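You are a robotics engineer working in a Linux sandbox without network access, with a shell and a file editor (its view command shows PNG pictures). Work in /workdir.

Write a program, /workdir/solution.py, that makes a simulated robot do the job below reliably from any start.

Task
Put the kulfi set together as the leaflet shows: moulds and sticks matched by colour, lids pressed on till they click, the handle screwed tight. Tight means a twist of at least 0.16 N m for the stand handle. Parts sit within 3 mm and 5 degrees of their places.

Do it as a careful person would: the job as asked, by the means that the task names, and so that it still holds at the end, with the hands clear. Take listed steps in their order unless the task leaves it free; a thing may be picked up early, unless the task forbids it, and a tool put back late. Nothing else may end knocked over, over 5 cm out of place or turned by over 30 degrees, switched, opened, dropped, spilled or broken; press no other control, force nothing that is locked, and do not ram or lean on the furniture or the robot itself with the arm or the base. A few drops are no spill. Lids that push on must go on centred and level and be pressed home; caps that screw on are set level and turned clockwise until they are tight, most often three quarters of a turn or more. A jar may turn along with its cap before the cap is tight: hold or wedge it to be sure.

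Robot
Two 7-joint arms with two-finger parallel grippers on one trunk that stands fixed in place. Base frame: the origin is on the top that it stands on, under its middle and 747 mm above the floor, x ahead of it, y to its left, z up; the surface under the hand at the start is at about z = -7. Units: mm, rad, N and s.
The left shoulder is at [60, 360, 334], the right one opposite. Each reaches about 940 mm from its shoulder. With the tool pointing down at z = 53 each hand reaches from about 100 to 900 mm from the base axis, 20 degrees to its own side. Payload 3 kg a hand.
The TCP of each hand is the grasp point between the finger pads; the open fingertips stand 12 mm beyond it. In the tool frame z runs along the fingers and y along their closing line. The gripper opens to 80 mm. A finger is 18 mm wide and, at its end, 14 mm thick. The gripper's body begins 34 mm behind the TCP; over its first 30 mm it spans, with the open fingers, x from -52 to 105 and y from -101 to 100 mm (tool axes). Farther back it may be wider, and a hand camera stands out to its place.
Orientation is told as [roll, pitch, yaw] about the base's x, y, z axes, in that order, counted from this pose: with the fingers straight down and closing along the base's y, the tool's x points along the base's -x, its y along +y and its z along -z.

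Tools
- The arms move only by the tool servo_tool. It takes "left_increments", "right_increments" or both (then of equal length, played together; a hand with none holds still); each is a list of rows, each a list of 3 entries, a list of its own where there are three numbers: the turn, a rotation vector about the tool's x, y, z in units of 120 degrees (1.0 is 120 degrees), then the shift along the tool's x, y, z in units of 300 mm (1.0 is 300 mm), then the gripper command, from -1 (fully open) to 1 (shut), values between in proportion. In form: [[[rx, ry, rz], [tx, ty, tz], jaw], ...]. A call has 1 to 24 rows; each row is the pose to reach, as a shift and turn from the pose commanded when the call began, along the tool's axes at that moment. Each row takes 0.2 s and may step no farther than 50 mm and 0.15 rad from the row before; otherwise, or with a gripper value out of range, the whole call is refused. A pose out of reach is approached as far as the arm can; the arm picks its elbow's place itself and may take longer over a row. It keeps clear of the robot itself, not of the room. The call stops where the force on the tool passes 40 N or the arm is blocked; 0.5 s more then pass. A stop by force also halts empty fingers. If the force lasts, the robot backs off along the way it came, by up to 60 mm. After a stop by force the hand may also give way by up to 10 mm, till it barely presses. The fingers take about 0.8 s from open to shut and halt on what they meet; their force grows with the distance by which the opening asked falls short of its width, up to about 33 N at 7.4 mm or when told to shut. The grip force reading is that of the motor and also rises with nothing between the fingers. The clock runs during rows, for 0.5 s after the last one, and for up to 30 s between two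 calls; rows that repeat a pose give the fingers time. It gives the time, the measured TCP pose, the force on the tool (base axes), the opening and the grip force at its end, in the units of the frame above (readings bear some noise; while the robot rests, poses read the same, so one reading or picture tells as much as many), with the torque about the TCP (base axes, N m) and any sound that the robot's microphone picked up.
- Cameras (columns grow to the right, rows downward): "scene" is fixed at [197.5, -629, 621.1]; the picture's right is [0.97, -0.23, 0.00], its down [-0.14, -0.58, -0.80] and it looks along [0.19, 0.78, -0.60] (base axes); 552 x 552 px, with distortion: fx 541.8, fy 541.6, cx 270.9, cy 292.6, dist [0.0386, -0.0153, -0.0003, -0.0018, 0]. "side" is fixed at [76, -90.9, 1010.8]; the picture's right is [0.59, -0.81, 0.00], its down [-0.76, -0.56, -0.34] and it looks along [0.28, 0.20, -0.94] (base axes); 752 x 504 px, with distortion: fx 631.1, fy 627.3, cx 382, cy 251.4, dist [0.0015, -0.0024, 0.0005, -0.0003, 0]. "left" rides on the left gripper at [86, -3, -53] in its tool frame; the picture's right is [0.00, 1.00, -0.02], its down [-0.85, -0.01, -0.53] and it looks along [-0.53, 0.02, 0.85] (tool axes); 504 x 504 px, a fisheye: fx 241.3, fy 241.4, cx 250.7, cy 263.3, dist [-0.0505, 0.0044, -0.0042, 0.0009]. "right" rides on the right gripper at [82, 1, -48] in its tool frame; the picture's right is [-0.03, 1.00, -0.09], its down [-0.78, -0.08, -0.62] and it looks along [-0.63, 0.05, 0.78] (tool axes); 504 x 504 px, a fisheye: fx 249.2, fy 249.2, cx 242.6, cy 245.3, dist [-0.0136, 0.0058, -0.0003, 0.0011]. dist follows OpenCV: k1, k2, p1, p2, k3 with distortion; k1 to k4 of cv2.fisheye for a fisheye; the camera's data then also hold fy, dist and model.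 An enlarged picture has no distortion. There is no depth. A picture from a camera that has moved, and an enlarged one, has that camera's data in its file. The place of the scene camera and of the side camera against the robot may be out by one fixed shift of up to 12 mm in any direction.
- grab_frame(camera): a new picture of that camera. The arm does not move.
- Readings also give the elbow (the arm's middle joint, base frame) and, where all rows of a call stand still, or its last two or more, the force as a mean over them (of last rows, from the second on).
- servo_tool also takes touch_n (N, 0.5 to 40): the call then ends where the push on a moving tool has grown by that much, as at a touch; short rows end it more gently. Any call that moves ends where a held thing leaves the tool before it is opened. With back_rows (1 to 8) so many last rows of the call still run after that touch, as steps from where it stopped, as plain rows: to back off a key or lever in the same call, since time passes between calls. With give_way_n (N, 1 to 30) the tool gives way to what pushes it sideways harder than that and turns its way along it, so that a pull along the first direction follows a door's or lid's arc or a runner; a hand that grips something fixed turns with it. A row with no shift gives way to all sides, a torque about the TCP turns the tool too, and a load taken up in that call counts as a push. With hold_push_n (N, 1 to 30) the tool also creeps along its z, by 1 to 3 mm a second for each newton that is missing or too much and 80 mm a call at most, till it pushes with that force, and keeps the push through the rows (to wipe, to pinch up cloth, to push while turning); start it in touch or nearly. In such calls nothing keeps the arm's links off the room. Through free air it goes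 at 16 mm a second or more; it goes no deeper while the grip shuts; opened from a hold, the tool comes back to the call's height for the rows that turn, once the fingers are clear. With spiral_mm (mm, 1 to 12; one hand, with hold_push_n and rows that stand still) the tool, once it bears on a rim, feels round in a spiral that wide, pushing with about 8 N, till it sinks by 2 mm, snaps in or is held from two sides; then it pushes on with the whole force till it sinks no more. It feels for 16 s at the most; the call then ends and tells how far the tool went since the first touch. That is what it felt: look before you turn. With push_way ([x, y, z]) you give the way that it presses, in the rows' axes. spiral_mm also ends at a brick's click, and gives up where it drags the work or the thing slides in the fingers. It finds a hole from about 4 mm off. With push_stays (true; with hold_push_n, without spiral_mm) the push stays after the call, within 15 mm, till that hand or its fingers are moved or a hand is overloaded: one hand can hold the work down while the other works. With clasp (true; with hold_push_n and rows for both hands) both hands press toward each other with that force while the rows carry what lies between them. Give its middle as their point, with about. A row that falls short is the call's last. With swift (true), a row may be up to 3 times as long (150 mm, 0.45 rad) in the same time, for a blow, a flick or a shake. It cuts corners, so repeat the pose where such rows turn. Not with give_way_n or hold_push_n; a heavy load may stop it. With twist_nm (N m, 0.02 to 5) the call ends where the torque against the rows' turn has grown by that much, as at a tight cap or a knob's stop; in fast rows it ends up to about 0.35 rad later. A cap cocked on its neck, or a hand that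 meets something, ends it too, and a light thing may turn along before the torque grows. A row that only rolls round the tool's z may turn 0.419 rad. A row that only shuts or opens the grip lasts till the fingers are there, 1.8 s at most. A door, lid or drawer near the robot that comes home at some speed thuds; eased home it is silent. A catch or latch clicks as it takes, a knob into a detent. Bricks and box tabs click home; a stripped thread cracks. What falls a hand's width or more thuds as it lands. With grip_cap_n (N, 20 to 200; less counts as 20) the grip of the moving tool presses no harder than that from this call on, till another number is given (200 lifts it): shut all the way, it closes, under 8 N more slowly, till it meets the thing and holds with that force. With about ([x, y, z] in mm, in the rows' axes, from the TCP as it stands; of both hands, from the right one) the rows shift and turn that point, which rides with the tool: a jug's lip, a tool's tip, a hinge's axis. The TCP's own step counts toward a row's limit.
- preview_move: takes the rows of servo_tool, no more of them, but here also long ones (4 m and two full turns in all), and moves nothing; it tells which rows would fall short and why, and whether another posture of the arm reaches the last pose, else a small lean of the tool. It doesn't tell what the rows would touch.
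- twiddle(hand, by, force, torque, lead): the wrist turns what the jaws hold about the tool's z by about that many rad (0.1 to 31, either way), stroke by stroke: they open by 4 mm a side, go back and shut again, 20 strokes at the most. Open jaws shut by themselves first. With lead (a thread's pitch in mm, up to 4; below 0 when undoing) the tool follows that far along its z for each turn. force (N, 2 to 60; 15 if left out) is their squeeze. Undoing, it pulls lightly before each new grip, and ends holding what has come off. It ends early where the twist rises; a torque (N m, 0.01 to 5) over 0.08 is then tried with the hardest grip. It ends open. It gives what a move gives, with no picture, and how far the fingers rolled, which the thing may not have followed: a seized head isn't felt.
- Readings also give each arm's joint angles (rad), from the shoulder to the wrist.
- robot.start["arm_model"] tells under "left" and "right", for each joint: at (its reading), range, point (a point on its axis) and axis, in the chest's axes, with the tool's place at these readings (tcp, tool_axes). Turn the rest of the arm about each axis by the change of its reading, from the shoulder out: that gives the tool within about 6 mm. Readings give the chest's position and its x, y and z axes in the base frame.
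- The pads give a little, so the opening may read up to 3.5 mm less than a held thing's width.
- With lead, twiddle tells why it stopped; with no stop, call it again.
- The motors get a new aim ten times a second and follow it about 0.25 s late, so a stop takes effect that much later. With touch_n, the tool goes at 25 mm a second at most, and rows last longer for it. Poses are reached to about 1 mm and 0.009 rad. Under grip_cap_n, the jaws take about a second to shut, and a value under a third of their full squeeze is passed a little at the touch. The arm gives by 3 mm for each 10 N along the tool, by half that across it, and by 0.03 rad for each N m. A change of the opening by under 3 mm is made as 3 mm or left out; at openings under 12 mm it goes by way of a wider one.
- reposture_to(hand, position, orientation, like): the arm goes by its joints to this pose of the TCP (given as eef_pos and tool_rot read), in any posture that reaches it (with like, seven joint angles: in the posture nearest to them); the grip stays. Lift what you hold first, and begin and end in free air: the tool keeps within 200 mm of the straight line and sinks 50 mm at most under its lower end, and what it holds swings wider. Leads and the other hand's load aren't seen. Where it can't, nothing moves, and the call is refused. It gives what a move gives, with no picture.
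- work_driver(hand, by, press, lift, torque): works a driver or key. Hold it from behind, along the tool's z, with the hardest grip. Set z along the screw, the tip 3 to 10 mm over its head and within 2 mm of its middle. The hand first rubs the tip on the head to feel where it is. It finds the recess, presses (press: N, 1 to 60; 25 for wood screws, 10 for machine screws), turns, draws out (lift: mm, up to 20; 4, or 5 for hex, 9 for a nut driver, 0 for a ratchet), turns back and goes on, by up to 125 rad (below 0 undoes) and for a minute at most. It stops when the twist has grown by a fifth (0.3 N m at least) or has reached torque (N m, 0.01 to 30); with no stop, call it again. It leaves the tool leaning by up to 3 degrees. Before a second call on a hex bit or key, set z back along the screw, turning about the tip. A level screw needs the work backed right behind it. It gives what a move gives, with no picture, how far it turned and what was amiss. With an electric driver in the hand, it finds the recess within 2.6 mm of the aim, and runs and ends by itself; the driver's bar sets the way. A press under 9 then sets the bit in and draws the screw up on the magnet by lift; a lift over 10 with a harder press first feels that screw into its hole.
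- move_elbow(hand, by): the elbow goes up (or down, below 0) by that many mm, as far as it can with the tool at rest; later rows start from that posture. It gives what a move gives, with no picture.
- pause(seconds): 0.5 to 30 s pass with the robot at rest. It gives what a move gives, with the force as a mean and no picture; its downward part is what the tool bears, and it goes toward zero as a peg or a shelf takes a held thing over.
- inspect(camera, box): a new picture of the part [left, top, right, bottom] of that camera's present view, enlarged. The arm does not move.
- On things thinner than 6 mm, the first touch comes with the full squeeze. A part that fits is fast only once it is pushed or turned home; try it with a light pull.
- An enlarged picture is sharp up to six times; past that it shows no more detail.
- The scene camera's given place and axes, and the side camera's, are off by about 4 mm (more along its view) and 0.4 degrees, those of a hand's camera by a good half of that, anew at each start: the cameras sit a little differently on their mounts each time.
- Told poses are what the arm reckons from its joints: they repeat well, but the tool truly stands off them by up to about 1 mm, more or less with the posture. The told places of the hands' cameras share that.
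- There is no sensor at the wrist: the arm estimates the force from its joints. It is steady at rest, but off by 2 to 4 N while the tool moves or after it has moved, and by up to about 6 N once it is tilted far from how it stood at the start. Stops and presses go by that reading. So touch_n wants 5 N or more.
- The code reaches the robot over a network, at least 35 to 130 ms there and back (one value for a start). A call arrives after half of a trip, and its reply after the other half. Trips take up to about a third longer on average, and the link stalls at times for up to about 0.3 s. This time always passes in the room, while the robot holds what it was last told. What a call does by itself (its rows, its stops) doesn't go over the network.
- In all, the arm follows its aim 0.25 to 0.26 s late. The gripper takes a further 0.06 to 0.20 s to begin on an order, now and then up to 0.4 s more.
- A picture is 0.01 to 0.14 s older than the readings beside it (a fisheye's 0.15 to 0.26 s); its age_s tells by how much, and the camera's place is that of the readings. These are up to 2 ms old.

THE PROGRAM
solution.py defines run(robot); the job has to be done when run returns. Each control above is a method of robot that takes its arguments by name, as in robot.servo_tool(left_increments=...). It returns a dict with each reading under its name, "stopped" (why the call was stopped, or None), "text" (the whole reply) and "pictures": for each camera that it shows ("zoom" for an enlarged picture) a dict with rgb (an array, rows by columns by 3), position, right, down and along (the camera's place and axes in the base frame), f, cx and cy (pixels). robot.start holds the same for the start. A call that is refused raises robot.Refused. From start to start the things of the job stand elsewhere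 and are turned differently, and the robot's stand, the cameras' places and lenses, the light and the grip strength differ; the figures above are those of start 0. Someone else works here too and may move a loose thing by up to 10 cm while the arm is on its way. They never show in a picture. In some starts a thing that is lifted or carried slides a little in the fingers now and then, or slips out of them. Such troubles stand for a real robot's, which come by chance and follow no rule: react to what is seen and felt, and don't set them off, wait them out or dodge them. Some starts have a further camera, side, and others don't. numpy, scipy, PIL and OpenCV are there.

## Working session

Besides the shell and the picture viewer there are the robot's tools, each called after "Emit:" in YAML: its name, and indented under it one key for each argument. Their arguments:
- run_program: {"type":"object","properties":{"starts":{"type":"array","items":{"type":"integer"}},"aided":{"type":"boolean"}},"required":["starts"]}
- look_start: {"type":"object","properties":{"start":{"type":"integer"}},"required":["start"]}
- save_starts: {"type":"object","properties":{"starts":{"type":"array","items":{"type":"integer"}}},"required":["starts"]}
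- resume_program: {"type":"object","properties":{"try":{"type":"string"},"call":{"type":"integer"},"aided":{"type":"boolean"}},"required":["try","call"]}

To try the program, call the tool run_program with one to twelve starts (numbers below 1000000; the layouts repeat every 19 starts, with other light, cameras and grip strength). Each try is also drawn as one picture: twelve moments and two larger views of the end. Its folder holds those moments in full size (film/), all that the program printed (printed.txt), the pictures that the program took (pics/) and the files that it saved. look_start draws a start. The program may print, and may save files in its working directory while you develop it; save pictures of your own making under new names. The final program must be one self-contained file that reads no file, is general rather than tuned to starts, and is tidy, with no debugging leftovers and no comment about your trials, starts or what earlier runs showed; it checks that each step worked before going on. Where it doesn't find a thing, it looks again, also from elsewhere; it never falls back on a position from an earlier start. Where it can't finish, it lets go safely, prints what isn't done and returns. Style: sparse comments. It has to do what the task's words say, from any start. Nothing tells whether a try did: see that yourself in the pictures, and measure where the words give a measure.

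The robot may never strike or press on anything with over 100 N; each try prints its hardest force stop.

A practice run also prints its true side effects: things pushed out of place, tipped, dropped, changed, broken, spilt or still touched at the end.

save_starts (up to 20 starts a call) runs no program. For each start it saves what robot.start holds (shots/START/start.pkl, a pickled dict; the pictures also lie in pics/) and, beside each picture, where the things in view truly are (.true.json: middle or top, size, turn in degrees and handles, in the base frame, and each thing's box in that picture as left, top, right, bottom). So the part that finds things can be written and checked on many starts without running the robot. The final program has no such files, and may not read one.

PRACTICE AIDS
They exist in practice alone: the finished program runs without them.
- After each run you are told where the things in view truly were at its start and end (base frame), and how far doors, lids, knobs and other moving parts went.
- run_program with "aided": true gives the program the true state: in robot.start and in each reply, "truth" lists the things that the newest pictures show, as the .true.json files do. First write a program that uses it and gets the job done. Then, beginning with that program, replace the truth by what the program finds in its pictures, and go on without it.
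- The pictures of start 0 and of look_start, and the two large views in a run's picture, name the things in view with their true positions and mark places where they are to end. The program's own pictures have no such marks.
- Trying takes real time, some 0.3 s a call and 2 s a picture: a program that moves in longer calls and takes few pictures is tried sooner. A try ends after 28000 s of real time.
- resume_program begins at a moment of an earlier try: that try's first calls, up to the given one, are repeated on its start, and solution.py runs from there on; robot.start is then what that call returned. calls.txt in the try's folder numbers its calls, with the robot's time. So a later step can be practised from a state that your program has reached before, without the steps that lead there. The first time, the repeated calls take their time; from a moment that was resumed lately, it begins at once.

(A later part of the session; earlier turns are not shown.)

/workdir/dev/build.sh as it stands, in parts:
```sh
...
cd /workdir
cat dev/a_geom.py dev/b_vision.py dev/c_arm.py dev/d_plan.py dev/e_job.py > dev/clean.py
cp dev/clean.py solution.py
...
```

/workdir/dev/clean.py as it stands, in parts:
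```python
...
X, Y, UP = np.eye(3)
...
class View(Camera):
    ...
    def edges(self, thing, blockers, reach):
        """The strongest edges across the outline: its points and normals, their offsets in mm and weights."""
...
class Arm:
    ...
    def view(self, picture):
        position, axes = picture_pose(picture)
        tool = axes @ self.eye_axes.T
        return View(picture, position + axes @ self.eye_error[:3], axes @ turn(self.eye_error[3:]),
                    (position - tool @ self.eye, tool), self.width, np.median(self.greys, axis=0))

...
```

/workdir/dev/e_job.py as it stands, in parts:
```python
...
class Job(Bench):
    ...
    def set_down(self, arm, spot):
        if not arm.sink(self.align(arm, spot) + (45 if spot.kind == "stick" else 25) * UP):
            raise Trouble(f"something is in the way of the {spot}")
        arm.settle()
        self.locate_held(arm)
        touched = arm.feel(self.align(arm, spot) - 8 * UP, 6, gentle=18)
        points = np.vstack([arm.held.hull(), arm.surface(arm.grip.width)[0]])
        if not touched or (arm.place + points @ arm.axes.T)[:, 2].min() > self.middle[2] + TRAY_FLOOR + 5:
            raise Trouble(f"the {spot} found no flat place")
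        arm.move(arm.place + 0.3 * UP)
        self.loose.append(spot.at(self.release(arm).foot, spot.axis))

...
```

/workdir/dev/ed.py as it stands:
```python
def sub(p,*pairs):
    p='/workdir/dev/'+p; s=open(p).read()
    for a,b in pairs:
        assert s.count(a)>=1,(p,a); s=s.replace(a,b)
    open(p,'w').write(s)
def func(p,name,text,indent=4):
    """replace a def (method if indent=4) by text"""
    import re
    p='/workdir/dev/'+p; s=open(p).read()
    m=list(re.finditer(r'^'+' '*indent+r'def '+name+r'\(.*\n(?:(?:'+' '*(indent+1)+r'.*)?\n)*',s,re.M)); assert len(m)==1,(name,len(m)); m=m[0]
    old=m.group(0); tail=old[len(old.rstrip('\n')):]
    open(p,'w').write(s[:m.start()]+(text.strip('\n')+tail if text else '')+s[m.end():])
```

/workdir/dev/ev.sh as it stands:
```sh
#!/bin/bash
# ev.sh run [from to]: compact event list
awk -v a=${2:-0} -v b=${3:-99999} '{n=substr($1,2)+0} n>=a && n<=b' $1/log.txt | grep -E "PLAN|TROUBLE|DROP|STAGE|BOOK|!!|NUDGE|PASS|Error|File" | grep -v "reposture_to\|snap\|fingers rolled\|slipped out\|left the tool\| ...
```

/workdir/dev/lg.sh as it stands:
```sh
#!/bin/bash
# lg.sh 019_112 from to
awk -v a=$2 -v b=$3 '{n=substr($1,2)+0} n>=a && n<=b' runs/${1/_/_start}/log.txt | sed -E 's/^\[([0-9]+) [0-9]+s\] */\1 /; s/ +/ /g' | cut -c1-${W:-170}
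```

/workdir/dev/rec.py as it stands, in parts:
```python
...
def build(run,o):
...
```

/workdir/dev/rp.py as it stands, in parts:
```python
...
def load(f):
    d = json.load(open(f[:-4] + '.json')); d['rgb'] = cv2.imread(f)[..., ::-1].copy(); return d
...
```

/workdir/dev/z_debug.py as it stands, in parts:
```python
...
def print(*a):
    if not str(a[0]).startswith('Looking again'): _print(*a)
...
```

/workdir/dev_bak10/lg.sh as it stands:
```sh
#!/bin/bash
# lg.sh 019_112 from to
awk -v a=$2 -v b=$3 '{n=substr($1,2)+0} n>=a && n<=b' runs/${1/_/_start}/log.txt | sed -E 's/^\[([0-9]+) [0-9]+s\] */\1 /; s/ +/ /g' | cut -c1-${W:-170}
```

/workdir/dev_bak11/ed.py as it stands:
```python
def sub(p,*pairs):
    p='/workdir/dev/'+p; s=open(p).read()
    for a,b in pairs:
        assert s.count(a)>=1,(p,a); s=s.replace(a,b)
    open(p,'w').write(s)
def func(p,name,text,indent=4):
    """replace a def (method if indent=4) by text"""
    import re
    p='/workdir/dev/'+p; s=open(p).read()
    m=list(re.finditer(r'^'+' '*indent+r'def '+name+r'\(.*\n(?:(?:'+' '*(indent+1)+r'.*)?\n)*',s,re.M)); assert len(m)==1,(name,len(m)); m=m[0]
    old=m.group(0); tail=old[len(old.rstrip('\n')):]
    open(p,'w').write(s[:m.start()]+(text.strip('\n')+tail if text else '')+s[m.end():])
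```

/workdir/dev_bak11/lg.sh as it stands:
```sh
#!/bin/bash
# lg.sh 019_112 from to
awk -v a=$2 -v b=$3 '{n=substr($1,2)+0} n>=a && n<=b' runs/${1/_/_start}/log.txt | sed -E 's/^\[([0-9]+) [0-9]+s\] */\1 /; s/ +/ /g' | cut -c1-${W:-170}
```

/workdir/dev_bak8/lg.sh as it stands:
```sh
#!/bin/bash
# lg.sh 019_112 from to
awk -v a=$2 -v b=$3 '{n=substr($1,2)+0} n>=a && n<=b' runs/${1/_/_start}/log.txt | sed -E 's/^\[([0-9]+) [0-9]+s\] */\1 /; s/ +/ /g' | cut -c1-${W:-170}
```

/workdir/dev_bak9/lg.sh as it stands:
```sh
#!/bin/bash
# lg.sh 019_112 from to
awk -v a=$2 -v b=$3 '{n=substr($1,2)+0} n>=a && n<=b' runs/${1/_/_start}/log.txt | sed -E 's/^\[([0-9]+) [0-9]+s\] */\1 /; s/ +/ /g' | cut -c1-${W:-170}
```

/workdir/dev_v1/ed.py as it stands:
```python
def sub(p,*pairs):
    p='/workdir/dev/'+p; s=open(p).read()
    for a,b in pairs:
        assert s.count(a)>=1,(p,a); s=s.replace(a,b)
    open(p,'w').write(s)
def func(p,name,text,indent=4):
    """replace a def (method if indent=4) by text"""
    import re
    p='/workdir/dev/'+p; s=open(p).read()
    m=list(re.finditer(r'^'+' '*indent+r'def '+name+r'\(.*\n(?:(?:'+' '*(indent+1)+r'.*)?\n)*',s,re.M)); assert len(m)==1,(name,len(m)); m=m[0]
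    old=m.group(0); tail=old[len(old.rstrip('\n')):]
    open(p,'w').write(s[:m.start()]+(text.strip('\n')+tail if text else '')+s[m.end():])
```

View /workdir/runs/048_start196/film.png

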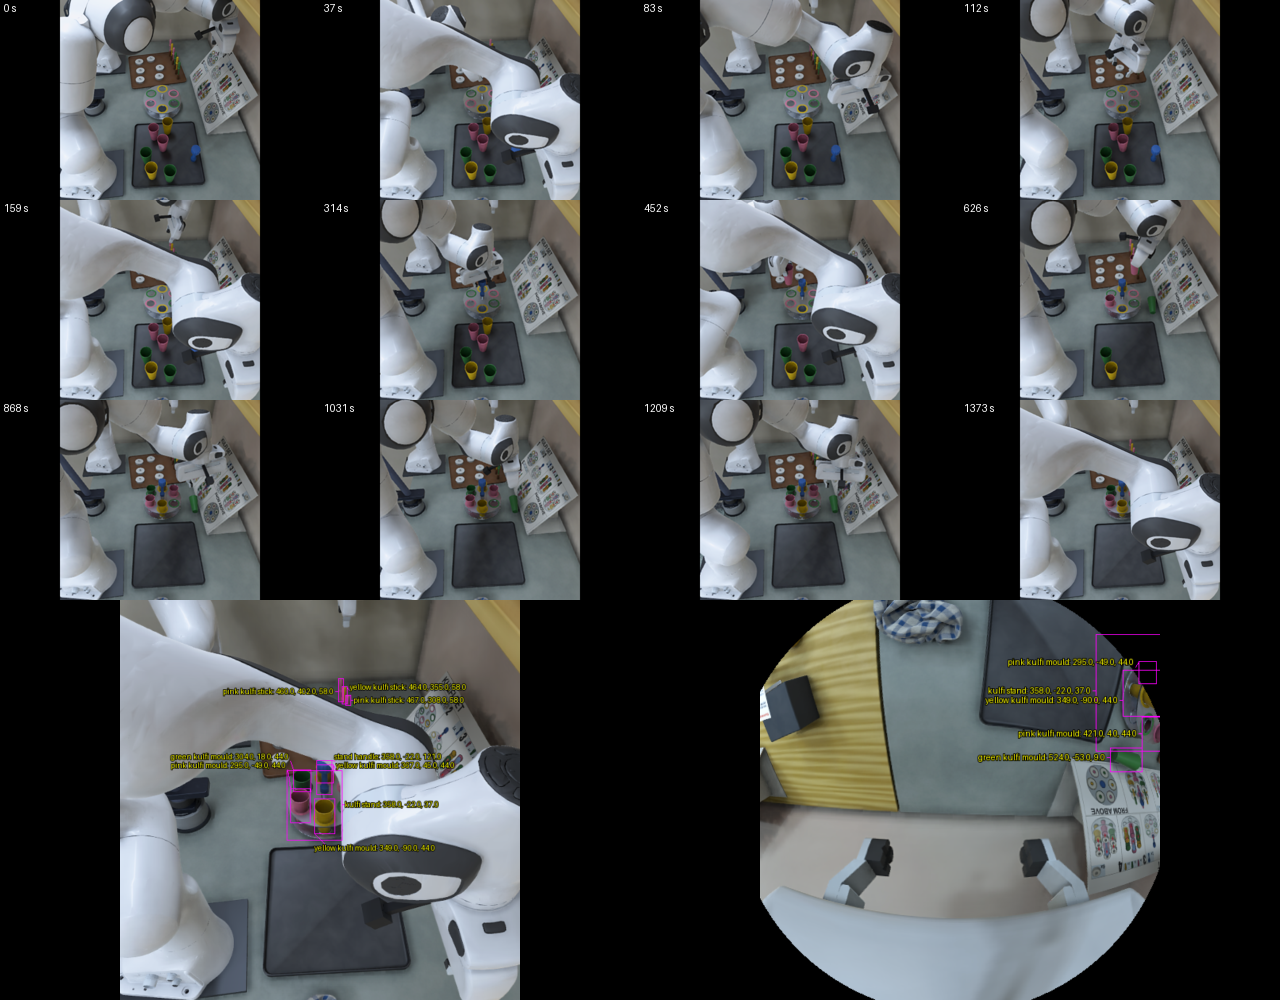

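```bash
cd /workdir && dev/lg.sh 048_200 200 486 | grep -v "refined\|reposture" | cut -c1-170; sed -n 1025,1080p solution.py
```

```text
202 BOOK blue handle loose [ 51.8 -82.9 -62.8] tilt86.3 err[-0.5 -1.6 0.2] tt87
202 PLAN blue handle [369.9 121.1 12.9] az0.06 left lean-74 w15.0 cost20.6/9.0 cpu19
209 fit locate blue handle q0.64 d[ 0. -0.1 0. ] tilt0.1/86.4 err[-0.5 -1.7 0.3] tt87
209 fit locate blue handle q0.64 d[-0. 0. 0.] tilt0.0/86.5 err[-0.5 -1.6 0.3] tt87
213 fit locate blue handle q0.74 d[0.1 0.4 0.1] tilt0.2/86.5 err[-0.4 -1.2 0.3] tt87
213 fit locate blue handle q0.73 d[ 0.2 -0.3 -0. ] tilt0.2/86.7 err[-0.2 -1.5 0.3] tt87
215 feel 8 free left over [0. 0.4 0.9] F [-0.3 0. 3.8]
216 width 14.2 q [0.15, 0.51, 0.49, 2.38, -0.73, 0.63, 0.44]
226 fit locate_held blue handle q0.41 d[ 0.5 0.1 -0.2] tilt0.5/85.6 err[ 0.9 -1. -0.3] tt86
228 fit locate_held blue handle q0.42 d[ 0.4 -0. -0.4] tilt0.5/87.4 err[ 1.5 -1. -2.3] tt86
228 STAGE blue handle [379.7 382.7 9.5] q [-0.45, -0.16, 0.26, 2.72, 0.22, 0.75, 0.41]
232 fit locate_held blue handle q0.40 d[ 0.2 0.3 -1.6] tilt1.6/87.7 err[ 1. 0.2 -1.2] tt87
234 fit locate_held blue handle q0.41 d[ 0.3 0.4 -1.4] tilt0.5/88.1 err[ 1.1 0.3 -1.6] tt87
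236 feel 6 touch left over [ 0.1 -0.9 16.2] F [0.2 0.7 0.1]
236 TROUBLE the blue handle found no flat place
269 SURVEY 6 views 18 of 18 cpu16 stand [318.1 204. -4.3] | pm324,592 ym218,424 ym296,447 gm218,527 gm240,593 wl238,2 wl253,-69 wl330,-66 wl365,47 wl251,-174 wl366,-150 p
279 fit locate_held blue handle q0.45 d[0. 0.4 1.7] tilt0.4/85.6 err[ 0.9 -0.9 0.3] tt85
281 fit locate_held blue handle q0.45 d[0. 0.5 0.8] tilt0.2/84.5 err[ 0.9 -0.9 -0. ] tt85
281 STAGE blue handle [379.7 569.3 9.5] q [-0.38, 0.0, -0.04, 2.51, -0.1, 0.94, -1.18]
285 fit locate_held blue handle q0.44 d[-0. 0.1 0.1] tilt0.2/86.3 err[ 0.4 -0.4 1. ] tt86
287 fit locate_held blue handle q0.45 d[ 0.1 -0.6 -1.6] tilt1.4/87.0 err[ 0.5 -1.1 -1.2] tt86
289 feel 6 touch left over [-0. 0.4 15.9] F [ 0.7 -0.1 -0.8]
289 TROUBLE the blue handle found no flat place
322 SURVEY 6 views 18 of 18 cpu6 stand [318.1 204. -4.3] | pm326,591 pm311,517 ym218,424 ym296,448 gm239,593 gm218,527 wl239,2 wl254,-69 wl330,-66 wl366,47 wl251,-177 wl3
333 fit locate_held blue handle q0.41 d[0.1 0.1 0.2] tilt1.5/84.4 err[-0.9 -0.4 0.9] tt84
335 fit locate_held blue handle q0.41 d[1.2 0.6 1.4] tilt0.6/83.1 err[-0.9 -0.4 0.7] tt84
341 fit locate_held blue handle q0.41 d[-0. 0. -0.2] tilt1.1/84.8 err[-0.9 -0.6 0.2] tt85
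343 fit locate_held blue handle q0.43 d[1. 0.5 1.3] tilt0.8/84.6 err[-1. -0.7 0.1] tt85
343 STAGE blue handle [330.3 83.3 9.5] q [0.43, 0.04, 0.53, 2.64, -0.34, 0.66, -1.12]
347 fit locate_held blue handle q0.36 d[-0.2 -0.2 -1.2] tilt2.2/88.1 err[-0.8 -1.2 -1.1] tt86
349 fit locate_held blue handle q0.41 d[ 0. -0.1 1. ] tilt0.5/87.0 err[-0.6 -1.1 0.2] tt86
351 feel 6 touch left over [-0.3 -0.4 19. ] F [ 0. -0.6 0.8]
351 TROUBLE the blue handle found no flat place
385 SURVEY 6 views 18 of 18 cpu6 stand [318.1 203.9 -4.3] | pm325,591 pm311,517 ym218,423 ym296,447 gm218,527 gm239,593 wl253,-69 wl330,-66 wl366,47 wl251,-177 wl239,1 wl
396 fit locate_held blue handle q0.44 d[ 0.1 -0.1 -0.6] tilt1.1/86.1 err[ 0.5 -0.9 -1.6] tt85
398 fit locate_held blue handle q0.30 d[-0.4 0.9 -0. ] tilt0.4/110.8 err[-7.7 4.8 19. ] tt85
398 STAGE blue handle [257.7 83.3 9.5] q [0.27, 0.06, 0.68, 2.6, -0.18, 0.74, 0.34]
402 fit locate_held blue handle q0.40 d[ 0. -0.1 -0.1] tilt0.1/86.0 err[ 0.1 -0.7 -1.8] tt85
404 fit locate_held blue handle q0.42 d[ 0.2 -0.2 0.7] tilt0.5/85.9 err[-0.6 -0.5 0.4] tt85
406 feel 6 touch left over [ 0.2 -0.2 16.5] F [ 1.7 -1. -1. ]
406 TROUBLE the blue handle found no flat place
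440 SURVEY 6 views 18 of 18 cpu10 stand [318.1 203.9 -4.3] | pm325,590 pm310,517 ym218,423 ym296,447 gm218,526 gm239,593 wl253,-69 wl330,-65 wl363,47 wl238,1 wl251,-177 w
450 fit locate_held blue handle q0.44 d[-0.1 0.2 -0.2] tilt1.0/87.0 err[ 0.3 0.1 -2.2] tt86
452 fit locate_held blue handle q0.44 d[ 0.2 0.4 -0.6] tilt0.3/87.1 err[ 0.3 0. -2.2] tt86
458 fit locate_held blue handle q0.42 d[-0. 0. 0.] tilt0.1/86.0 err[ 0.8 -0.3 -2.5] tt85
460 fit locate_held blue handle q0.40 d[ 0.4 -0.1 -0.3] tilt0.4/85.8 err[ 1. -0.6 -2.1] tt85
460 STAGE blue handle [379.7 380.7 9.5] q [-0.32, -0.17, 0.14, 2.74, 0.19, 0.74, 0.44]
464 fit locate_held blue handle q0.40 d[-0.1 -0.1 0.4] tilt0.6/86.6 err[ 0.1 -0.3 -1.8] tt85
466 fit locate_held blue handle q0.40 d[-0.1 -0. 1.1] tilt0.6/85.5 err[-0.1 -0.7 -0. ] tt85
468 feel 6 touch left over [ 0.1 -0.1 16.1] F [-0.4 1.1 2.3]
468 TROUBLE the blue handle found no flat place
471 STAGE blue handle [410.7 335. 9.5] q [-0.16, 0.07, 0.22, 2.59, -0.01, 0.68, 0.07]
475 fit locate_held blue handle q0.40 d[ 0.2 -0.1 -0.5] tilt0.1/86.3 err[ 0.7 -0.6 -1.5] tt85
477 fit locate_held blue handle q0.39 d[-0.5 -0.2 0.2] tilt1.0/84.0 err[ 0.2 -0.7 0.7] tt85
479 feel 6 touch left over [ 0.3 -0. 3.9] F [1. 0.2 0.3]


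# `foot` is the part's foot in the tool frame, `lean` the angle about the tool's y from its -z to the part's axis.
# A final grip can bring the part home; the others only serve to set it down elsewhere.
# With `lands`, the fingertips feel for what is under them before they close.
Grip = namedtuple("Grip", "foot lean width final lands")
Approach = namedtuple("Approach", "cost place axes")
Transfer = namedtuple("Transfer", "cost arm grip part start")
Removal = namedtuple("Removal", Transfer._fields)
Shove = namedtuple("Shove", "cost arm stroke part start")
Drag = namedtuple("Drag", Shove._fields)
Relocation = namedtuple("Relocation", Shove._fields)
NO_TRANSFER = Transfer(np.inf, None, None, None, None)
COST = itemgetter(0)
GRASP_PLAY, RELEASE_PLAY = 7.0, 3.0
# Heights and radii at which a part can be taken, the usual one first.
GRIP_SITES = {"handle": [(77.8, 16.6), (45, 6.7), (8, 10.6)], "mould": [(75.2, 21.25), (42, 18.2), (10, 15.2)],
              "lid": [(5.2, 24.05), (-1, 24.05)], "stick": [(96, 6.5), (60, 2.9), (25, 2.9)], "post": [(66, 7.8)]}


def side_grip(part, site, lean, slant=0.0):
    """The grip across one of the part's sites. Close over the floor, the part is held nearer to the fingertips."""
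    level, radius = part.scale * np.array(GRIP_SITES[part.kind][site])
    corner = np.array([-PAD_HALF_WIDTH * np.clip(slant / 0.4, -1, 1), 0, FINGERTIP - PAD_MIDDLE])
    drop = PAD_HALF_WIDTH * abs(np.sin(slant)) + corner[2] * np.cos(slant)
    room = (part.foot + level * part.axis)[2] - part.hull()[:, 2].min() - 0.8
    contact = PAD_MIDDLE * UP + max(1 - room / drop, 0) * corner
    final = site == 0 and {"handle": lean == 0, "lid": False}.get(part.kind, abs(lean) < 1.8)
    return Grip(tuple(np.round(contact - level * UP @ tool_axes(0, lean), 2)), lean, 2 * radius, final, room < drop)


def grips(part):
    """The ways to take the part from above as it stands or lies."""
    found = []
    if part.kind == "lid" and part.tilt < 0.7:
        found.append(Grip((0, 0, FINGERTIP + 11.8 * part.scale + 0.5), 0.0, 14.4 * part.scale, True, True))
    if part.upright:
        return found + [side_grip(part, 0, slant, slant) for slant in np.radians(np.arange(-48, 49, 12))]
    return found + [side_grip(part, site, slant + tilt, slant) for site in range(len(GRIP_SITES[part.kind]))
                    for slant in np.radians(np.arange(-48, 49, 12 if site else 6)) for tilt in (-part.tilt, part.tilt)]


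def grip_poses(part, grip, spins):
    """Tool poses for the grip, spun about the part's axis. At no spin the closing line is level."""
    spins = spins + np.arctan2(part.axis[1], part.axis[0])
    axes = turn(swing(UP, part.axis)) @ turn(np.outer(spins, UP)) @ tool_axes(0, grip.lean)
    return part.foot - axes @ grip.foot, axes


def easier_pose(arm, part, spin):
    """The pose for the arm's grip at this spin or half a turn on, whichever turns its wrist less."""
    places, axes = grip_poses(part, arm.grip, spin + np.array([0, np.pi]))
    row = np.abs(arm.chain.inverse(places, axes)[0][:, 6] - arm.chain.neutral[6]).argmin()
    return places[row], axes[row]
```

```bash
cd /workdir && python - <<'E'
import sys; sys.path.insert(0,'dev')
from ed import *
sub('e_job.py',("""(45 if spot.kind == "stick" else 25) * UP""","45 * UP"))
E
for s in 198 201 203; do echo "== $s"; dev/ev.sh runs/048_start$s | grep -v "home" | awk '/DROP|TROUBLE|!!|loose|STAGE|SHOVE|REMOVE|az/' | cut -c1-160; done
```

```text
== 198
178 DROP pink-mould [430 520 275]
244 BOOK pink-mould loose [ 79 169 10] tilt84
276 PLAN pink-mould [431 397 16] az0.09 left lean-85 cost9.8/1.9
301 STAGE pink-mould [373 515 15]
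310 TROUBLE the pink-mould found no flat place
313 TROUBLE the left arm fell short
374 BOOK green-mould loose [-86 338 17] tilt92
382 TROUBLE a part had to be put aside for a new grip
440 BOOK pink-mould loose [ 71 -40 7] tilt85
459 BOOK green-mould loose [-86 338 18 ] tilt92
459 PLAN green-mould [265 566 23] az-0.04 left lean-80 cost9.4/3.0
483 STAGE green-mould [361 537 15]
494 PLAN green-mould [361 537 15] az0.09 left lean-43 cost2.3/0.8
527 PLAN pink-mould [456 78 12] az0.08 left lean-85 cost12.7/5.7
553 STAGE pink-mould [361 537 15]
564 PLAN pink-mould [362 537 15] az0.09 left lean-43 cost2.9/0.8
728 DROP white-lid [249 -32 226]
785 BOOK white-lid loose [ -25 -128 -64] tilt179
785 PLAN white-lid [296 -29 20] az-1.00 right lean179 cost0.1/0.1
834 STAGE white-lid [486 527 0]
== 201
199 BOOK blue-handle loose [104 212 -74] tilt0
556 DROP white-lid [ 355 -162 224]
613 BOOK white-lid loose [-14 162 -65] tilt179
613 PLAN white-lid [316 316 18] az-1.00 left lean203 cost0.5/0.5
659 STAGE white-lid [192 45 -1 ]
772 STAGE white-lid [ 270 -124 -1 ]
858 BOOK white-lid loose [-13 21 32 ] tilt90 
880 STAGE white-lid [ 284 -114 -1 ]
929 PLAN white-lid [376 119 108] az-1.00 left SHOVE[-42 15 0 ] cost12.7/0.9
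993 BOOK white-lid loose [ 4 -27 10] tilt4 
993 PLAN RELOCATE blue-handle [353 91 74] right SHOVE[-100 5 0] cost15.7/0.0
1064 BOOK white-lid loose [ 4 -26 10] tilt4 
1064 PLAN DRAG white-lid [307 149 92] right SHOVE[ 8 39 0 ] cost14.3/0.4
1135 BOOK white-lid loose [ 0 -3 25] tilt93 
1135 PLAN white-lid [300 182 101] az-1.00 left SHOVE[ 3 44 0 ] cost20.7/2.5
1202 BOOK white-lid loose [-0 17 21] tilt85 
1202 PLAN DRAG white-lid [349 185 79] left SHOVE[60 35 0 ] cost27.3/0.2
1276 BOOK white-lid loose [ 20 45 -59] tilt97 
1276 PLAN DRAG white-lid [314 223 16] az-1.00 left SHOVE[68 12 0 ] cost37.6/1.6
1349 BOOK white-lid loose [ 21 40 -81] tilt13 
1349 PLAN RELOCATE blue-handle [254 96 74] right SHOVE[-35 -20 0] cost17.2/0.0
1421 BOOK white-lid loose [ 35 56 -83] tilt3 
1421 PLAN RELOCATE blue-handle [219 75 74] right SHOVE[-45 0 0] cost22.0/0.0
1495 STAGE white-lid [318 -84 -1 ]
1603 DROP pink-stick [220 126 294]
== 203
147 STAGE blue-handle [298 -30 -4]
398 STAGE green-mould [212 91 -4]
625 DROP white-lid [354 4 62]
682 BOOK white-lid loose [ 30 -126 -85] tilt0 
751 STAGE white-lid [262 11 -4]
821 DROP yellow-stick [ 470 -145 298]
925 BOOK yellow-stick loose [ 0 -48 42] tilt92
1091 PLAN yellow-stick [282 124 61] az-0.04 right SHOVE[31 32 0 ] cost76.9/4.5
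1177 TROUBLE no further stick is to be seen
```

```bash
cd /workdir && dev/lg.sh 048_198 276 385 | grep -v "refined" | cut -c1-150; grep "^\[31[0-4] " runs/048_start198/log.txt | grep '!!' | cut -c1-600; grep -n "passed\|40 N\|force" runs/048_start198/log.txt | cut -c1-300
```

```text
276 fit locate yellow mould q0.98 d[ 0.3 0.5 -0.3] tilt0.2/0.2 err[ 0.2 -0.6 -0.4] tt0
276 fit locate yellow mould q0.98 d[ 0. -0. -0.] tilt0.0/0.2 err[ 0.2 -0.7 -0.4] tt0
276 BOOK yellow mould home [ 0.3 0.4 -0.3] tilt0.2 err[ 0.2 -0.6 -0.4] tt0
276 PLAN pink mould [431.4 397.8 16.1] az0.09 left lean-85 w32.7 cost9.8/1.9 cpu27
283 fit locate pink mould q0.74 d[-0.2 -0.2 -0. ] tilt0.4/85.4 err[-0.1 -1. 0. ] tt85
283 fit locate pink mould q0.74 d[0. 0. 0.] tilt0.0/85.4 err[-0. -1. 0.] tt85
287 fit locate pink mould q0.66 d[ 0.2 0.5 -0. ] tilt0.1/85.5 err[ 0.2 -0.5 -0. ] tt85
287 fit locate pink mould q0.65 d[0. 0. 0.] tilt0.0/85.5 err[ 0.2 -0.5 0. ] tt85
289 feel 8 free left over [ 1. -0.2 -0.3] F [1.5 0. 0.3]
290 width 29.2 q [0.21, 0.33, -0.23, 2.71, 0.01, 0.22, -2.11]
299 fit locate_held pink mould q0.43 d[ 1.1 -0.4 0.4] tilt1.1/85.4 err[ 0.5 -0.3 1.4] tt86
299 fit locate_held pink mould q0.44 d[-0.5 -0.1 2.4] tilt0.8/84.1 err[-1.2 -0. 3.3] tt86
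301 fit locate_held pink mould q0.45 d[-0.3 1.1 3.7] tilt3.9/84.5 err[-1.5 -0. 3.2] tt86
301 STAGE pink mould [373.8 515.3 15.2] q [-0.18, -0.32, -0.3, 2.84, -0.15, 0.62, -0.34]
305 fit locate_held pink mould q0.43 d[ 1.6 -0.2 -1.9] tilt1.3/85.8 err[ 1.2 -0. 1.6] tt86
305 fit locate_held pink mould q0.46 d[-0.1 0. 0.1] tilt0.1/84.6 err[-0.5 0.2 3.6] tt86
307 fit locate_held pink mould q0.58 d[-0.7 0.5 1.1] tilt0.1/124.1 err[-10.5 -1. -17.9] tt86
310 !! servo_tool stopped in row 1 (left hand): the force on the tool passed its limit at 40 N (the readings are from after the stop) []
310 feel 6 touch left over [ 0.1 -0.5 28.3] F [2.1 2.4 0.8]
310 TROUBLE the pink mould found no flat place
312 !! servo_tool ['left hand out of reach, approached as far as the arm can: row 16 (row 16: joint 5, 6 at its end (1 is at the shoulder); short by 1
313 TROUBLE the left arm fell short
319 !! reposture_to [[0.258, -0.387, 0.01, 2.51, 0.002, 1.021, 0.267], [0.15, -0.38, -0.401, 2.527, -0.18, 0.972, -0.12], [460.1, 249.6, 319.9], [464.
352 SURVEY 6 views 16 of 16 cpu12 stand [336.9 163.7 -1.3] | pm264,360 ym305,466 gm359,350 wl250,-105 wl337,-197 wl358,-97 wl247,-33 wl350,-1 wl233,-1
374 BOOK green mould loose [-86.5 338.5 17.7] tilt92.6 err[-0.1 -0.1 -1.6] tt93
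380 feel 6 touch left over [-0.9 -0.6 20.6] F [ 0.3 -0.4 -1.5]
382 TROUBLE a part had to be put aside for a new grip
[310 628s]   !! servo_tool stopped in row 1 (left hand): the force on the tool passed its limit at 40 N (the readings are from after the stop) []
[312 635s]   !! servo_tool  ['left hand out of reach, approached as far as the arm can: row 16 (row 16: joint 5, 6 at its end (1 is at the shoulder); short by 15.0 mm and 0.087 rad)', [1.524, -1.021, -1.517, 2.248, 2.857, -0.572, -3.18], [0.152, -0.38, -0.401, 2.527, -0.18, 0.972, -0.12], [484.1, 328.2, 267.8], [465.0, -469.8, 300.1]]
74:[310 628s]   !! servo_tool stopped in row 1 (left hand): the force on the tool passed its limit at 40 N (the readings are from after the stop) []
```

```bash
cd /workdir && sed -n 1567,1590p dev/clean.py; sed -n 368,524p dev/clean.py; cat dev/sh.sh; dev/sh.sh 048_start198 3 420 299 305 307
```

```text
    def locate_held(self, arm):
        """Measures how the part sits in the fingers. Tells whether it has slid in them."""
        pressed = np.clip((arm.width + PAD_GIVE) / arm.grip.width, 0.955, 1)
        view = arm.zoom(arm.carried(arm.measured))
        part, quality, squash = max(((*fit_held(view, arm.carried(view.tool), share, 1), share)
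                                     for share in ((pressed, pressed - 0.025) if arm.held.kind == "mould" else (1,))),
                                    key=QUALITY)
        if quality < (0.55 if part.kind == "handle" else 0.66):
            taken = arm.carried(view.tool, as_taken=True)
            rough = search_held(arm.zoom(taken, 25), taken, squash)
            again = fit_held(arm.zoom(rough), rough, squash, 1.5)
            if again[1] > max(quality + 0.05, 0.42):
                part, quality = again
        if quality < 0.36 or not between_pads(view, part, squash):
            return False
        arm.attach(part, view.tool)
        lean = np.arctan2(arm.held.axis[0], -arm.held.axis[2])
        planned = arm.held.at(arm.grip.foot, UP @ tool_axes(0, arm.grip.lean))
        slid = np.linalg.norm((arm.held.top - planned.top)[::2]) > 3 or np.cos(lean - arm.grip.lean) < np.cos(0.07)
        if slid:
            arm.grip = arm.grip._replace(foot=tuple(arm.held.foot * [1, 0, 1]), lean=lean)
        return slid


    def without(self, bodies, margin=1):
        view, free = copy.copy(self), self.free.copy()
        for body in bodies:
            cv2.fillConvexPoly(free, cv2.convexHull(np.rint(self.project(body.hull())).astype(np.int32)), 0)
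        view.free = cv2.erode(free, np.ones((margin, margin)))
        return view

    def of_held(self, share):
        """The view in which a part looks round that the fingers press to this share of its width.

        It takes no heed of colour, because a held part is seen at a glancing angle, where it mirrors the room.
        """
        place, closing = self.tool[0], self.tool[1][:, 1]
        warp = np.eye(3) - (1 - share) * np.outer(closing, closing)
        view = copy.copy(self)
        view.position = place + np.linalg.solve(warp, self.position - place)
        view.axes, view.opening, view.colour_blind = warp @ self.axes, self.opening / share, True
        return view

    def mask(self, colour, least=0.0, slack=1.0):
        hue, saturation, value = cv2.split(cv2.cvtColor(self.rgb, cv2.COLOR_RGB2HSV))
        if colour == "white":
            return ((saturation < 0.16 + (slack - 1) / 2) & (value > 40)).astype(np.float32)
        middle, width, floor = HUES[colour]
        near = np.abs((hue - middle + 180) % 360 - 180) < width * slack
        return (near & (saturation > max(floor, least) / slack) & (saturation * value > 5)).astype(np.float32)

    def shows(self, points, own, blockers):
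        shown = (sample(self.free, self.project(points)) > 0.99) & ~self.behind_hand(points)
        steps = np.r_[0.4, 0.8, 1.3, np.arange(2, 12), np.arange(12, 200, 2.5)]
        for body in own:
            shown &= self.passes(points, body, -0.12, steps) | body.contains(points, -0.8)
        for body in blockers:
            shown &= self.passes(points, body, 0.0, steps)
        return shown

    def passes(self, points, body, grow, steps):
        """Whether the line of sight to each point misses the body."""
        way = unit(self.position - points)
        clear = np.linalg.norm(np.cross(body.centre - points, way), axis=1) > np.hypot(body.radius, body.height / 2)
        rows = np.flatnonzero(~clear)
        steps = np.minimum(steps, np.linalg.norm(self.position - points[rows], axis=1)[:, None])
        clear[rows] = ~body.contains(points[rows, None] + steps[..., None] * way[rows, None], grow).any(1)
        return clear

    def edges(self, thing, blockers, reach):
        """The strongest edges across the outline: its points and normals, their offsets in mm and weights."""
        points, tangents, colours = thing.outline(self.position)
        keep = self.shows(points, thing.solids(), blockers)
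        points, tangents, colours = points[keep], tangents[keep], colours[keep]
        normals = unit(np.cross(tangents, points - self.position))
        pixel = self.pixel_size(thing.centre)
        step = pixel / 2
        offsets = np.arange(-reach - 3 * pixel, reach + 3 * pixel, step)
        lines = points[:, None] + normals[:, None] * offsets[:, None]
        strips = [self.project(lines + tangents[:, None] * pixel * k) for k in (0, -1.5, 1.5)]
        profile = np.mean([sample(self.rgb, strip) for strip in strips], axis=0)
        slope = np.linalg.norm(profile[:, 2:] - profile[:, :-2], axis=-1)
        before, here, after = slope[:, :-2], slope[:, 1:-1], slope[:, 2:]
        place = offsets[2:-2] + step * np.clip((after - before) / (2 * (2 * here - before - after) + 1e-6), -1, 1)
        tinted = np.ones(profile.shape[:2], np.float32)
        for colour in () if self.colour_blind else set(colours):
            near = cv2.dilate(self.mask(colour, slack=1.3), np.ones((5, 5)))
            tinted[colours == colour] = sample(near * self.free, strips[0][colours == colour])
        weight = np.maximum(here - 0.8, 0)
        weight = weight / (weight + 3) * ((here >= before) & (here > after)) * tinted[:, 2:-2]
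        best = np.argsort(-weight, axis=1)[:, :6]
        return points, normals, np.take_along_axis(place, best, 1), np.take_along_axis(weight, best, 1)

    def agreement(self, part):
        """How strong the edges are on the part's outline. Its ends, which tell most of its pose, count for half."""
        points, _, offsets, weights = self.edges(part, (), 1.2)
        match = (weights * np.exp(-0.5 * (offsets / 0.3) ** 2)).max(1)
        level = (points - part.foot) @ part.axis / part.height
        zones = level < 0.025, level < 0.5, level > 0.5, level > 0.99
        return np.mean([match[zone].sum() / (zone.sum() + 1) for zone in zones])

    def off_colour(self, part):
        """The share of the part's middle line that clearly shows another colour."""
        spine = np.linspace(part.foot, part.top, 32)[1:-1]
        foreign = (1 - self.mask(part.colour, slack=1.6)) * (self.rgb.max(2) > 45)
        return (sample(foreign, self.project(spine)) * ~self.behind_hand(spine)).mean()

    def pixel_size(self, point):
        across = unit(np.cross(point - self.position, self.axes[:, 1]))
        return 1 / np.linalg.norm(self.project(point + across) - self.project(point))


def freedom(shift, spin, axes=np.eye(3)):
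    """Typical errors along and about three axes, as rows of (shift, turn)."""
    rows = np.zeros((6, 6))
    rows[:3, :3], rows[3:, 3:] = (axes * shift).T, (axes * spin).T
    return rows[np.r_[shift, spin] > 0]


def fit_outline(views, thing, moves, blockers=(), pivot=None):
    """Moves `thing` until its outline lies on the pictures' edges. Also gives the share that does."""
    pivot = thing.centre if pivot is None else pivot
    fine = max(0.15 if len(views) == 1 else 0.3, 0.7 * min(view.pixel_size(thing.centre) for view in views))
    spread = np.linalg.norm(moves[:, :3], axis=1).max() + 50 * np.linalg.norm(moves[:, 3:], axis=1).max()
    random = np.random.default_rng(0)
    state = np.zeros(len(moves))

    def placed():
        twist = state @ moves
        return thing.moved(twist[:3], twist[3:], pivot)

    for reach in (min(2.5 * spread, 14) + 1, 3.0, 1.2):
        edges = [view.edges(placed(), blockers, reach) for view in views]
        points, normals, offsets, weights = map(np.vstack, zip(*edges))
        if len(points) < 25:
            return thing, 0.0
        slopes = np.c_[normals, np.cross(points - pivot, normals)] @ moves.T
        offsets = offsets + (slopes @ state)[:, None]
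        if reach > 3:
            pool, some = state[None], slice(None, None, len(points) // 700 + 1)
            for width, blur in ((1.2, spread / 4), (0.35, spread / 8), (0.12, spread / 16)):
                tries = pool[random.integers(len(pool), size=700)] + width * random.normal(size=(700, len(moves)))
                miss = (offsets[some] - (tries @ slopes[some].T)[..., None]).astype(np.float32) / max(blur, 2 * fine)
                score = (weights[some] / (1 + miss ** 2)).max(-1).mean(-1) - 0.002 * (tries ** 2).sum(1)
                pool = tries[np.argsort(-score)[:20]]
            state = pool[0]
        for blur in np.array([3, 3, 2, 2, 1.5, 1.2, 1.2]) * fine:
            miss = offsets - (slopes @ state)[:, None]
            trust = weights * np.exp(-0.5 * (miss / blur) ** 2)
            rows, best = np.arange(len(points)), trust.argmax(1)
            weighted = slopes.T * trust[rows, best] / (3 * fine) ** 2
            state = np.linalg.solve(weighted @ slopes + np.eye(len(moves)), weighted @ offsets[rows, best])
    miss = np.abs(offsets - (slopes @ state)[:, None])
    return placed(), float(((miss < 2 * fine) & (weights > 0.25)).any(1).mean())


def fit_held(view, part, squash, slack):
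    """Fits a part that is between the fingers, which may press it to a share of its width."""
    view, (place, axes) = view.of_held(squash), view.tool
    moves = freedom(slack * np.array([1, 0.3, 1.5]), slack * np.array([0.012, 0.025, 0.012]), axes)
    part, _ = fit_outline([view], part, moves, pivot=place + PAD_MIDDLE * axes[:, 2])
    return part, view.agreement(part) - (view.off_colour(part) if part.kind in ("handle", "stick") else 0)


def between_pads(view, part, squash):
    """Whether the part lies against both pads without reaching into them."""
    place, axes = view.tool
    return all(part.contains(place + box_points(low - grow, high + grow, 2) @ axes.T, 0).any() == (grow > 0)
               for low, high in hand_boxes((view.opening + PAD_GIVE) / squash)[:2] for grow in (2, -2.5))


def search_held(view, part, squash):
    """Finds a held part that may have slid out along its axis and swung round between the fingers."""
    place, axes = view.tool
    guesses = [part.moved(-slide * part.axis, 0 * UP, place).moved(0, angle * axes[:, 1], place)
               for angle in np.arange(-0.8, 0.9, 0.16) for slide in np.arange(0, part.height / 3, 8)]
    for count, slack in ((6, 3.5), (3, 3.5), (1, 1.5)):
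        fits = sorted((fit_held(view, guess, squash, slack) for guess in guesses), key=QUALITY, reverse=True)
        guesses = [found for found, _ in fits if between_pads(view, found, squash)][:count] or [part]
    return guesses[0]

#!/bin/bash
# sh.sh run cols width n1 n2 ... -> my/a.png
r=$1; c=$2; w=$3; shift 3; f=""
for n in "$@"; do f="$f $(ls /workdir/runs/$r/pics/$(printf %03d $n)_*.png)"; done
python /workdir/dev/sheet.py /workdir/my/a.png $c $w $fls: cannot access '/workdir/runs/048_start198/pics/307_*.png': No such file or directory
```

View /workdir/my/a.png

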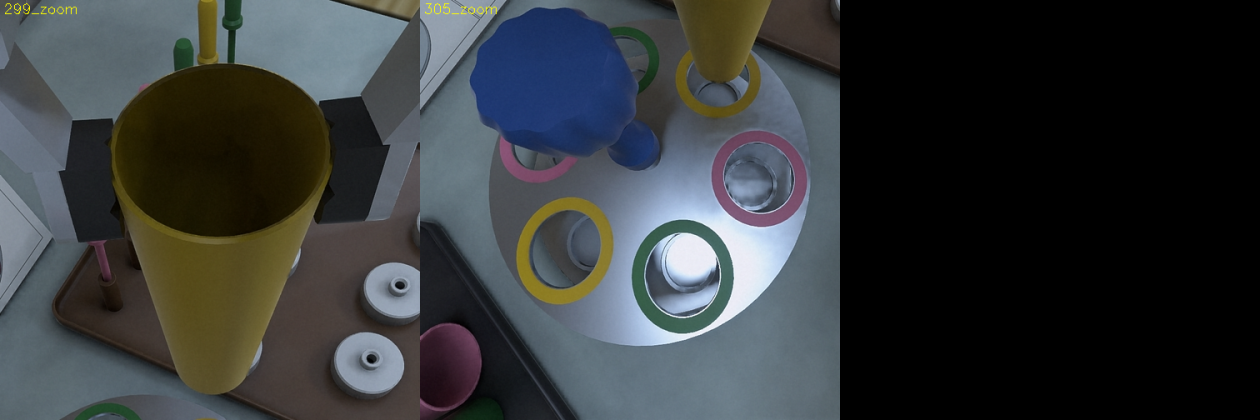

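```bash
cd /workdir && cat dev/ov.py dev/rec.py
```

```text
# ov.py run:k ... mosaic of the table from the survey views, with found parts
from t8 import *
ims=[]
for a in sys.argv[1:]:
    run,k=a.split(':'); run='runs/'+run.replace('_','_start')
    d=[r for r in pickle.load(open(f'{run}/rec.pkl','rb')) if r[0]=='survey'][int(k)]; V,stand,loose,_,mid=build(run,d[2])
    grid=ground_grid(((90,680),(mid[1]-660,mid[1]+660)),1,mid[2]+10); best=np.full(grid.shape[:2],-1.); im=np.zeros(grid.shape,np.float32)
    for v in V:
        v.mask_hand(); u=v.project(grid); w=unit(v.position-grid)[...,2]*sample(v.free,u); m=w>best; best[m]=w[m]; im[m]=(sample(v.rgb,u)*110/np.median(v.rgb))[m]
    im=np.clip(im,0,255).astype(np.uint8)[...,::-1].copy()
    for p in loose: cv2.circle(im,(int(p.centre[1]-grid[0,0,1]),int(p.centre[0]-90)),34,(0,0,255) if p.kind=='lid' else (0,255,0),2 if p.kind=='lid' else 1)
    im=im[::-1,::-1].copy(); cv2.putText(im,a,(6,34),0,1.2,(0,255,255),2); ims.append(im)
cv2.imwrite('my/a.png',sheet(ims,min(2,len(ims)),784,350))
# offline access to rec.pkl of debug runs
import sys,glob,pickle; sys.path.insert(0,'/workdir/dev')
import clean; from clean import *
from sheet import sheet
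np.set_printoptions(suppress=True,precision=2,linewidth=200)
import json,functools
@functools.cache
def index(run):
    o={}
    for f in sorted(glob.glob(f'{run}/pics/*.json')):
        if 'true' not in f: d=json.load(open(f)); o[key(d)]=f[:-4]+'png'
    return o
def key(d): return tuple(round(float(x),3) for x in [*d['position'],d['f'],d['cx'],d.get('age_s',0)])
def image(run,pic):
    return cv2.imread(index(run)[key(pic)])[...,::-1].copy()
def build(run,o):
    if isinstance(o,tuple) and o and o[0]=='B': return Body(*o[1:])
    if isinstance(o,tuple) and o and o[0]=='S':
        s=Stand(o[1],0,o[3],o[4]); s.axes=o[2]; s.fitted=o[5]; return s
    if isinstance(o,tuple) and o and o[0]=='V':
        pic=dict(o[2]); pic['rgb']=cv2.imdecode(pic['enc'],1) if 'enc' in pic else image(run,pic)
        v=View(pic,*o[3:]); v.n=o[1]; v.raw=pic['rgb']; return v
    if isinstance(o,list): return [build(run,x) for x in o]
    return o
def records(run,typ=None,who=None,kind=None,n=None):
    for t,w,data,truth in pickle.load(open(f'{run}/rec.pkl','rb')):
        if typ and t!=typ or who and w not in who.split(','): continue
        if kind and (data[1][1] if data[1][0]=='B' else 'stand')!=kind: continue
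        if n and data[0][1] not in n: continue
        yield w,build(run,data),truth
def overlay(view,things,blockers=(),label='',k=2,r=2,cols=((0,255,0),(0,0,255),(255,255,0))):
    im=view.raw[...,::-1].astype(np.float32); im=np.clip(255*(im/max(np.percentile(im,98),60))**0.8,0,255).astype(np.uint8)
    im=cv2.resize(im,None,fx=k,fy=k,interpolation=cv2.INTER_CUBIC)
    for i,t in enumerate(things):
        p,_,_=t.outline(view.position); p=p[view.shows(p,t.solids(),blockers)]
        for u,v in (view.project(p)+.5)*k-.5: cv2.circle(im,(int(round(u)),int(round(v))),r,cols[i%len(cols)],-1)
    im=im[::-1,::-1].copy(); cv2.putText(im,f'{view.n} {label}',(6,36),0,1.2,(0,255,255),2); return im
if __name__=='__main__':
    # rec.py run n1,n2,.. [ncols width]
    run=sys.argv[1]; ns=[int(x) for x in sys.argv[2].split(',')]; ims=[]
    for w,(v,thing,moves,bl,pivot,out,q),truth in records(run,'fit',n=ns):
        ims.append(overlay(v,[out],bl,f'{w} q{q:.2f}'))
    n,w=(int(sys.argv[3]),int(sys.argv[4])) if len(sys.argv)>3 else (3,520)
    cv2.imwrite('my/a.png',sheet(ims,min(n,len(ims)),w,w))
```

```bash
cd /workdir && python dev/rec.py runs/048_start198 305,307 3 500
```

```text
(no output)
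```

View /workdir/my/a.png

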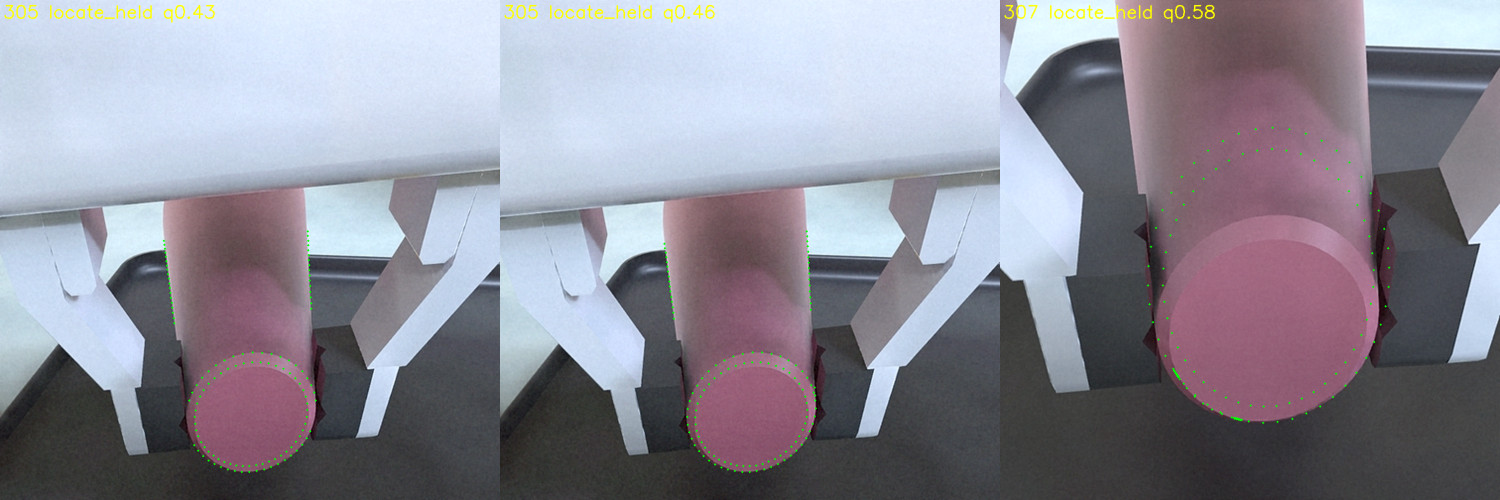

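```bash
cd /workdir && cat > dev/hz.py <<'E'
from rec import *
import collections
def zones(view,part):
    points,_,offsets,weights=view.edges(part,(),1.2)
    match=(weights*np.exp(-0.5*(offsets/0.3)**2)).max(1)
    level=(points-part.foot)@part.axis/part.height
    Z=level<0.025,level<0.5,level>0.5,level>0.99
    return np.array([match[z].sum()/(z.sum()+1) for z in Z]),np.array([z.sum() for z in Z])
out=[]
for run in sorted(glob.glob('runs/0[234]*_start*')):
    try: R=pickle.load(open(f'{run}/rec.pkl','rb'))
    except Exception: continue
    if run[5:8] not in sys.argv[1:]: continue
    for t,w,data,truth in R:
        if t!='fit' or w!='locate_held': continue
        try: v,thing,moves,bl,pivot,o,q=build(run,data)
        except Exception: continue
        v.colour_blind=True
        try: s,n=zones(v,o)
        except Exception: continue
        T=[x for x in truth or [] if x['name'].endswith(o.kind)]
        err=min([np.linalg.norm(np.array(x['centre'])-o.centre) for x in T],default=99)
        ax=v.tool[1].T@o.axis
        out.append((run[5:],v.n,o.kind,np.degrees(np.arctan2(ax[0],-ax[2])),err,s,n))
pickle.dump(out,open('my/hz.pkl','wb'))
print(len(out))
for r in out:
    if (r[6]<6).any(): print(r[0],r[1],r[2],f'lean{r[3]:.0f} err{r[4]:.1f} q{r[5].mean():.2f} qv{r[5][r[6]>5].mean() if (r[6]>5).any() else 0:.2f}',r[6])
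E
timeout 550 python dev/hz.py 048 027 026 > my/hz.txt; head -1 my/hz.txt; wc -l my/hz.txt; python - <<'E'
import pickle,numpy as np,collections
o=pickle.load(open('/workdir/my/hz.pkl','rb')); G=collections.defaultdict(list)
for r in o:
    if (r[6]<6).any(): G[r[2],int(round(r[3]/20)*20),tuple((r[6]>5).astype(int)),'ok' if r[4]<4.5 else 'bad' if r[4]<40 else '?'].append((r[5].mean(),r[5][r[6]>5].mean() if (r[6]>5).any() else 0))
for k in sorted(G): a=np.array(G[k]); print(k[0],k[1],''.join(map(str,k[2])),k[3],len(a),'q',a[:,0].min().round(2),a[:,0].max().round(2),'qv',a[:,1].min().round(2),a[:,1].max().round(2))
E
```

```text
1602
45 my/hz.txt
handle -100 1110 bad 1 q 0.3 0.3 qv 0.4 0.4
handle -80 1110 ok 25 q 0.36 0.45 qv 0.49 0.61
lid -160 1110 ok 1 q 0.5 0.5 qv 0.66 0.66
lid 180 1110 ok 1 q 0.58 0.58 qv 0.77 0.77
mould -80 1100 ok 1 q 0.3 0.3 qv 0.41 0.41
mould -80 1110 ok 8 q 0.3 0.46 qv 0.4 0.61
mould 100 0111 ok 4 q 0.56 0.61 qv 0.74 0.81
stick -80 1110 ok 3 q 0.49 0.55 qv 0.65 0.73
```

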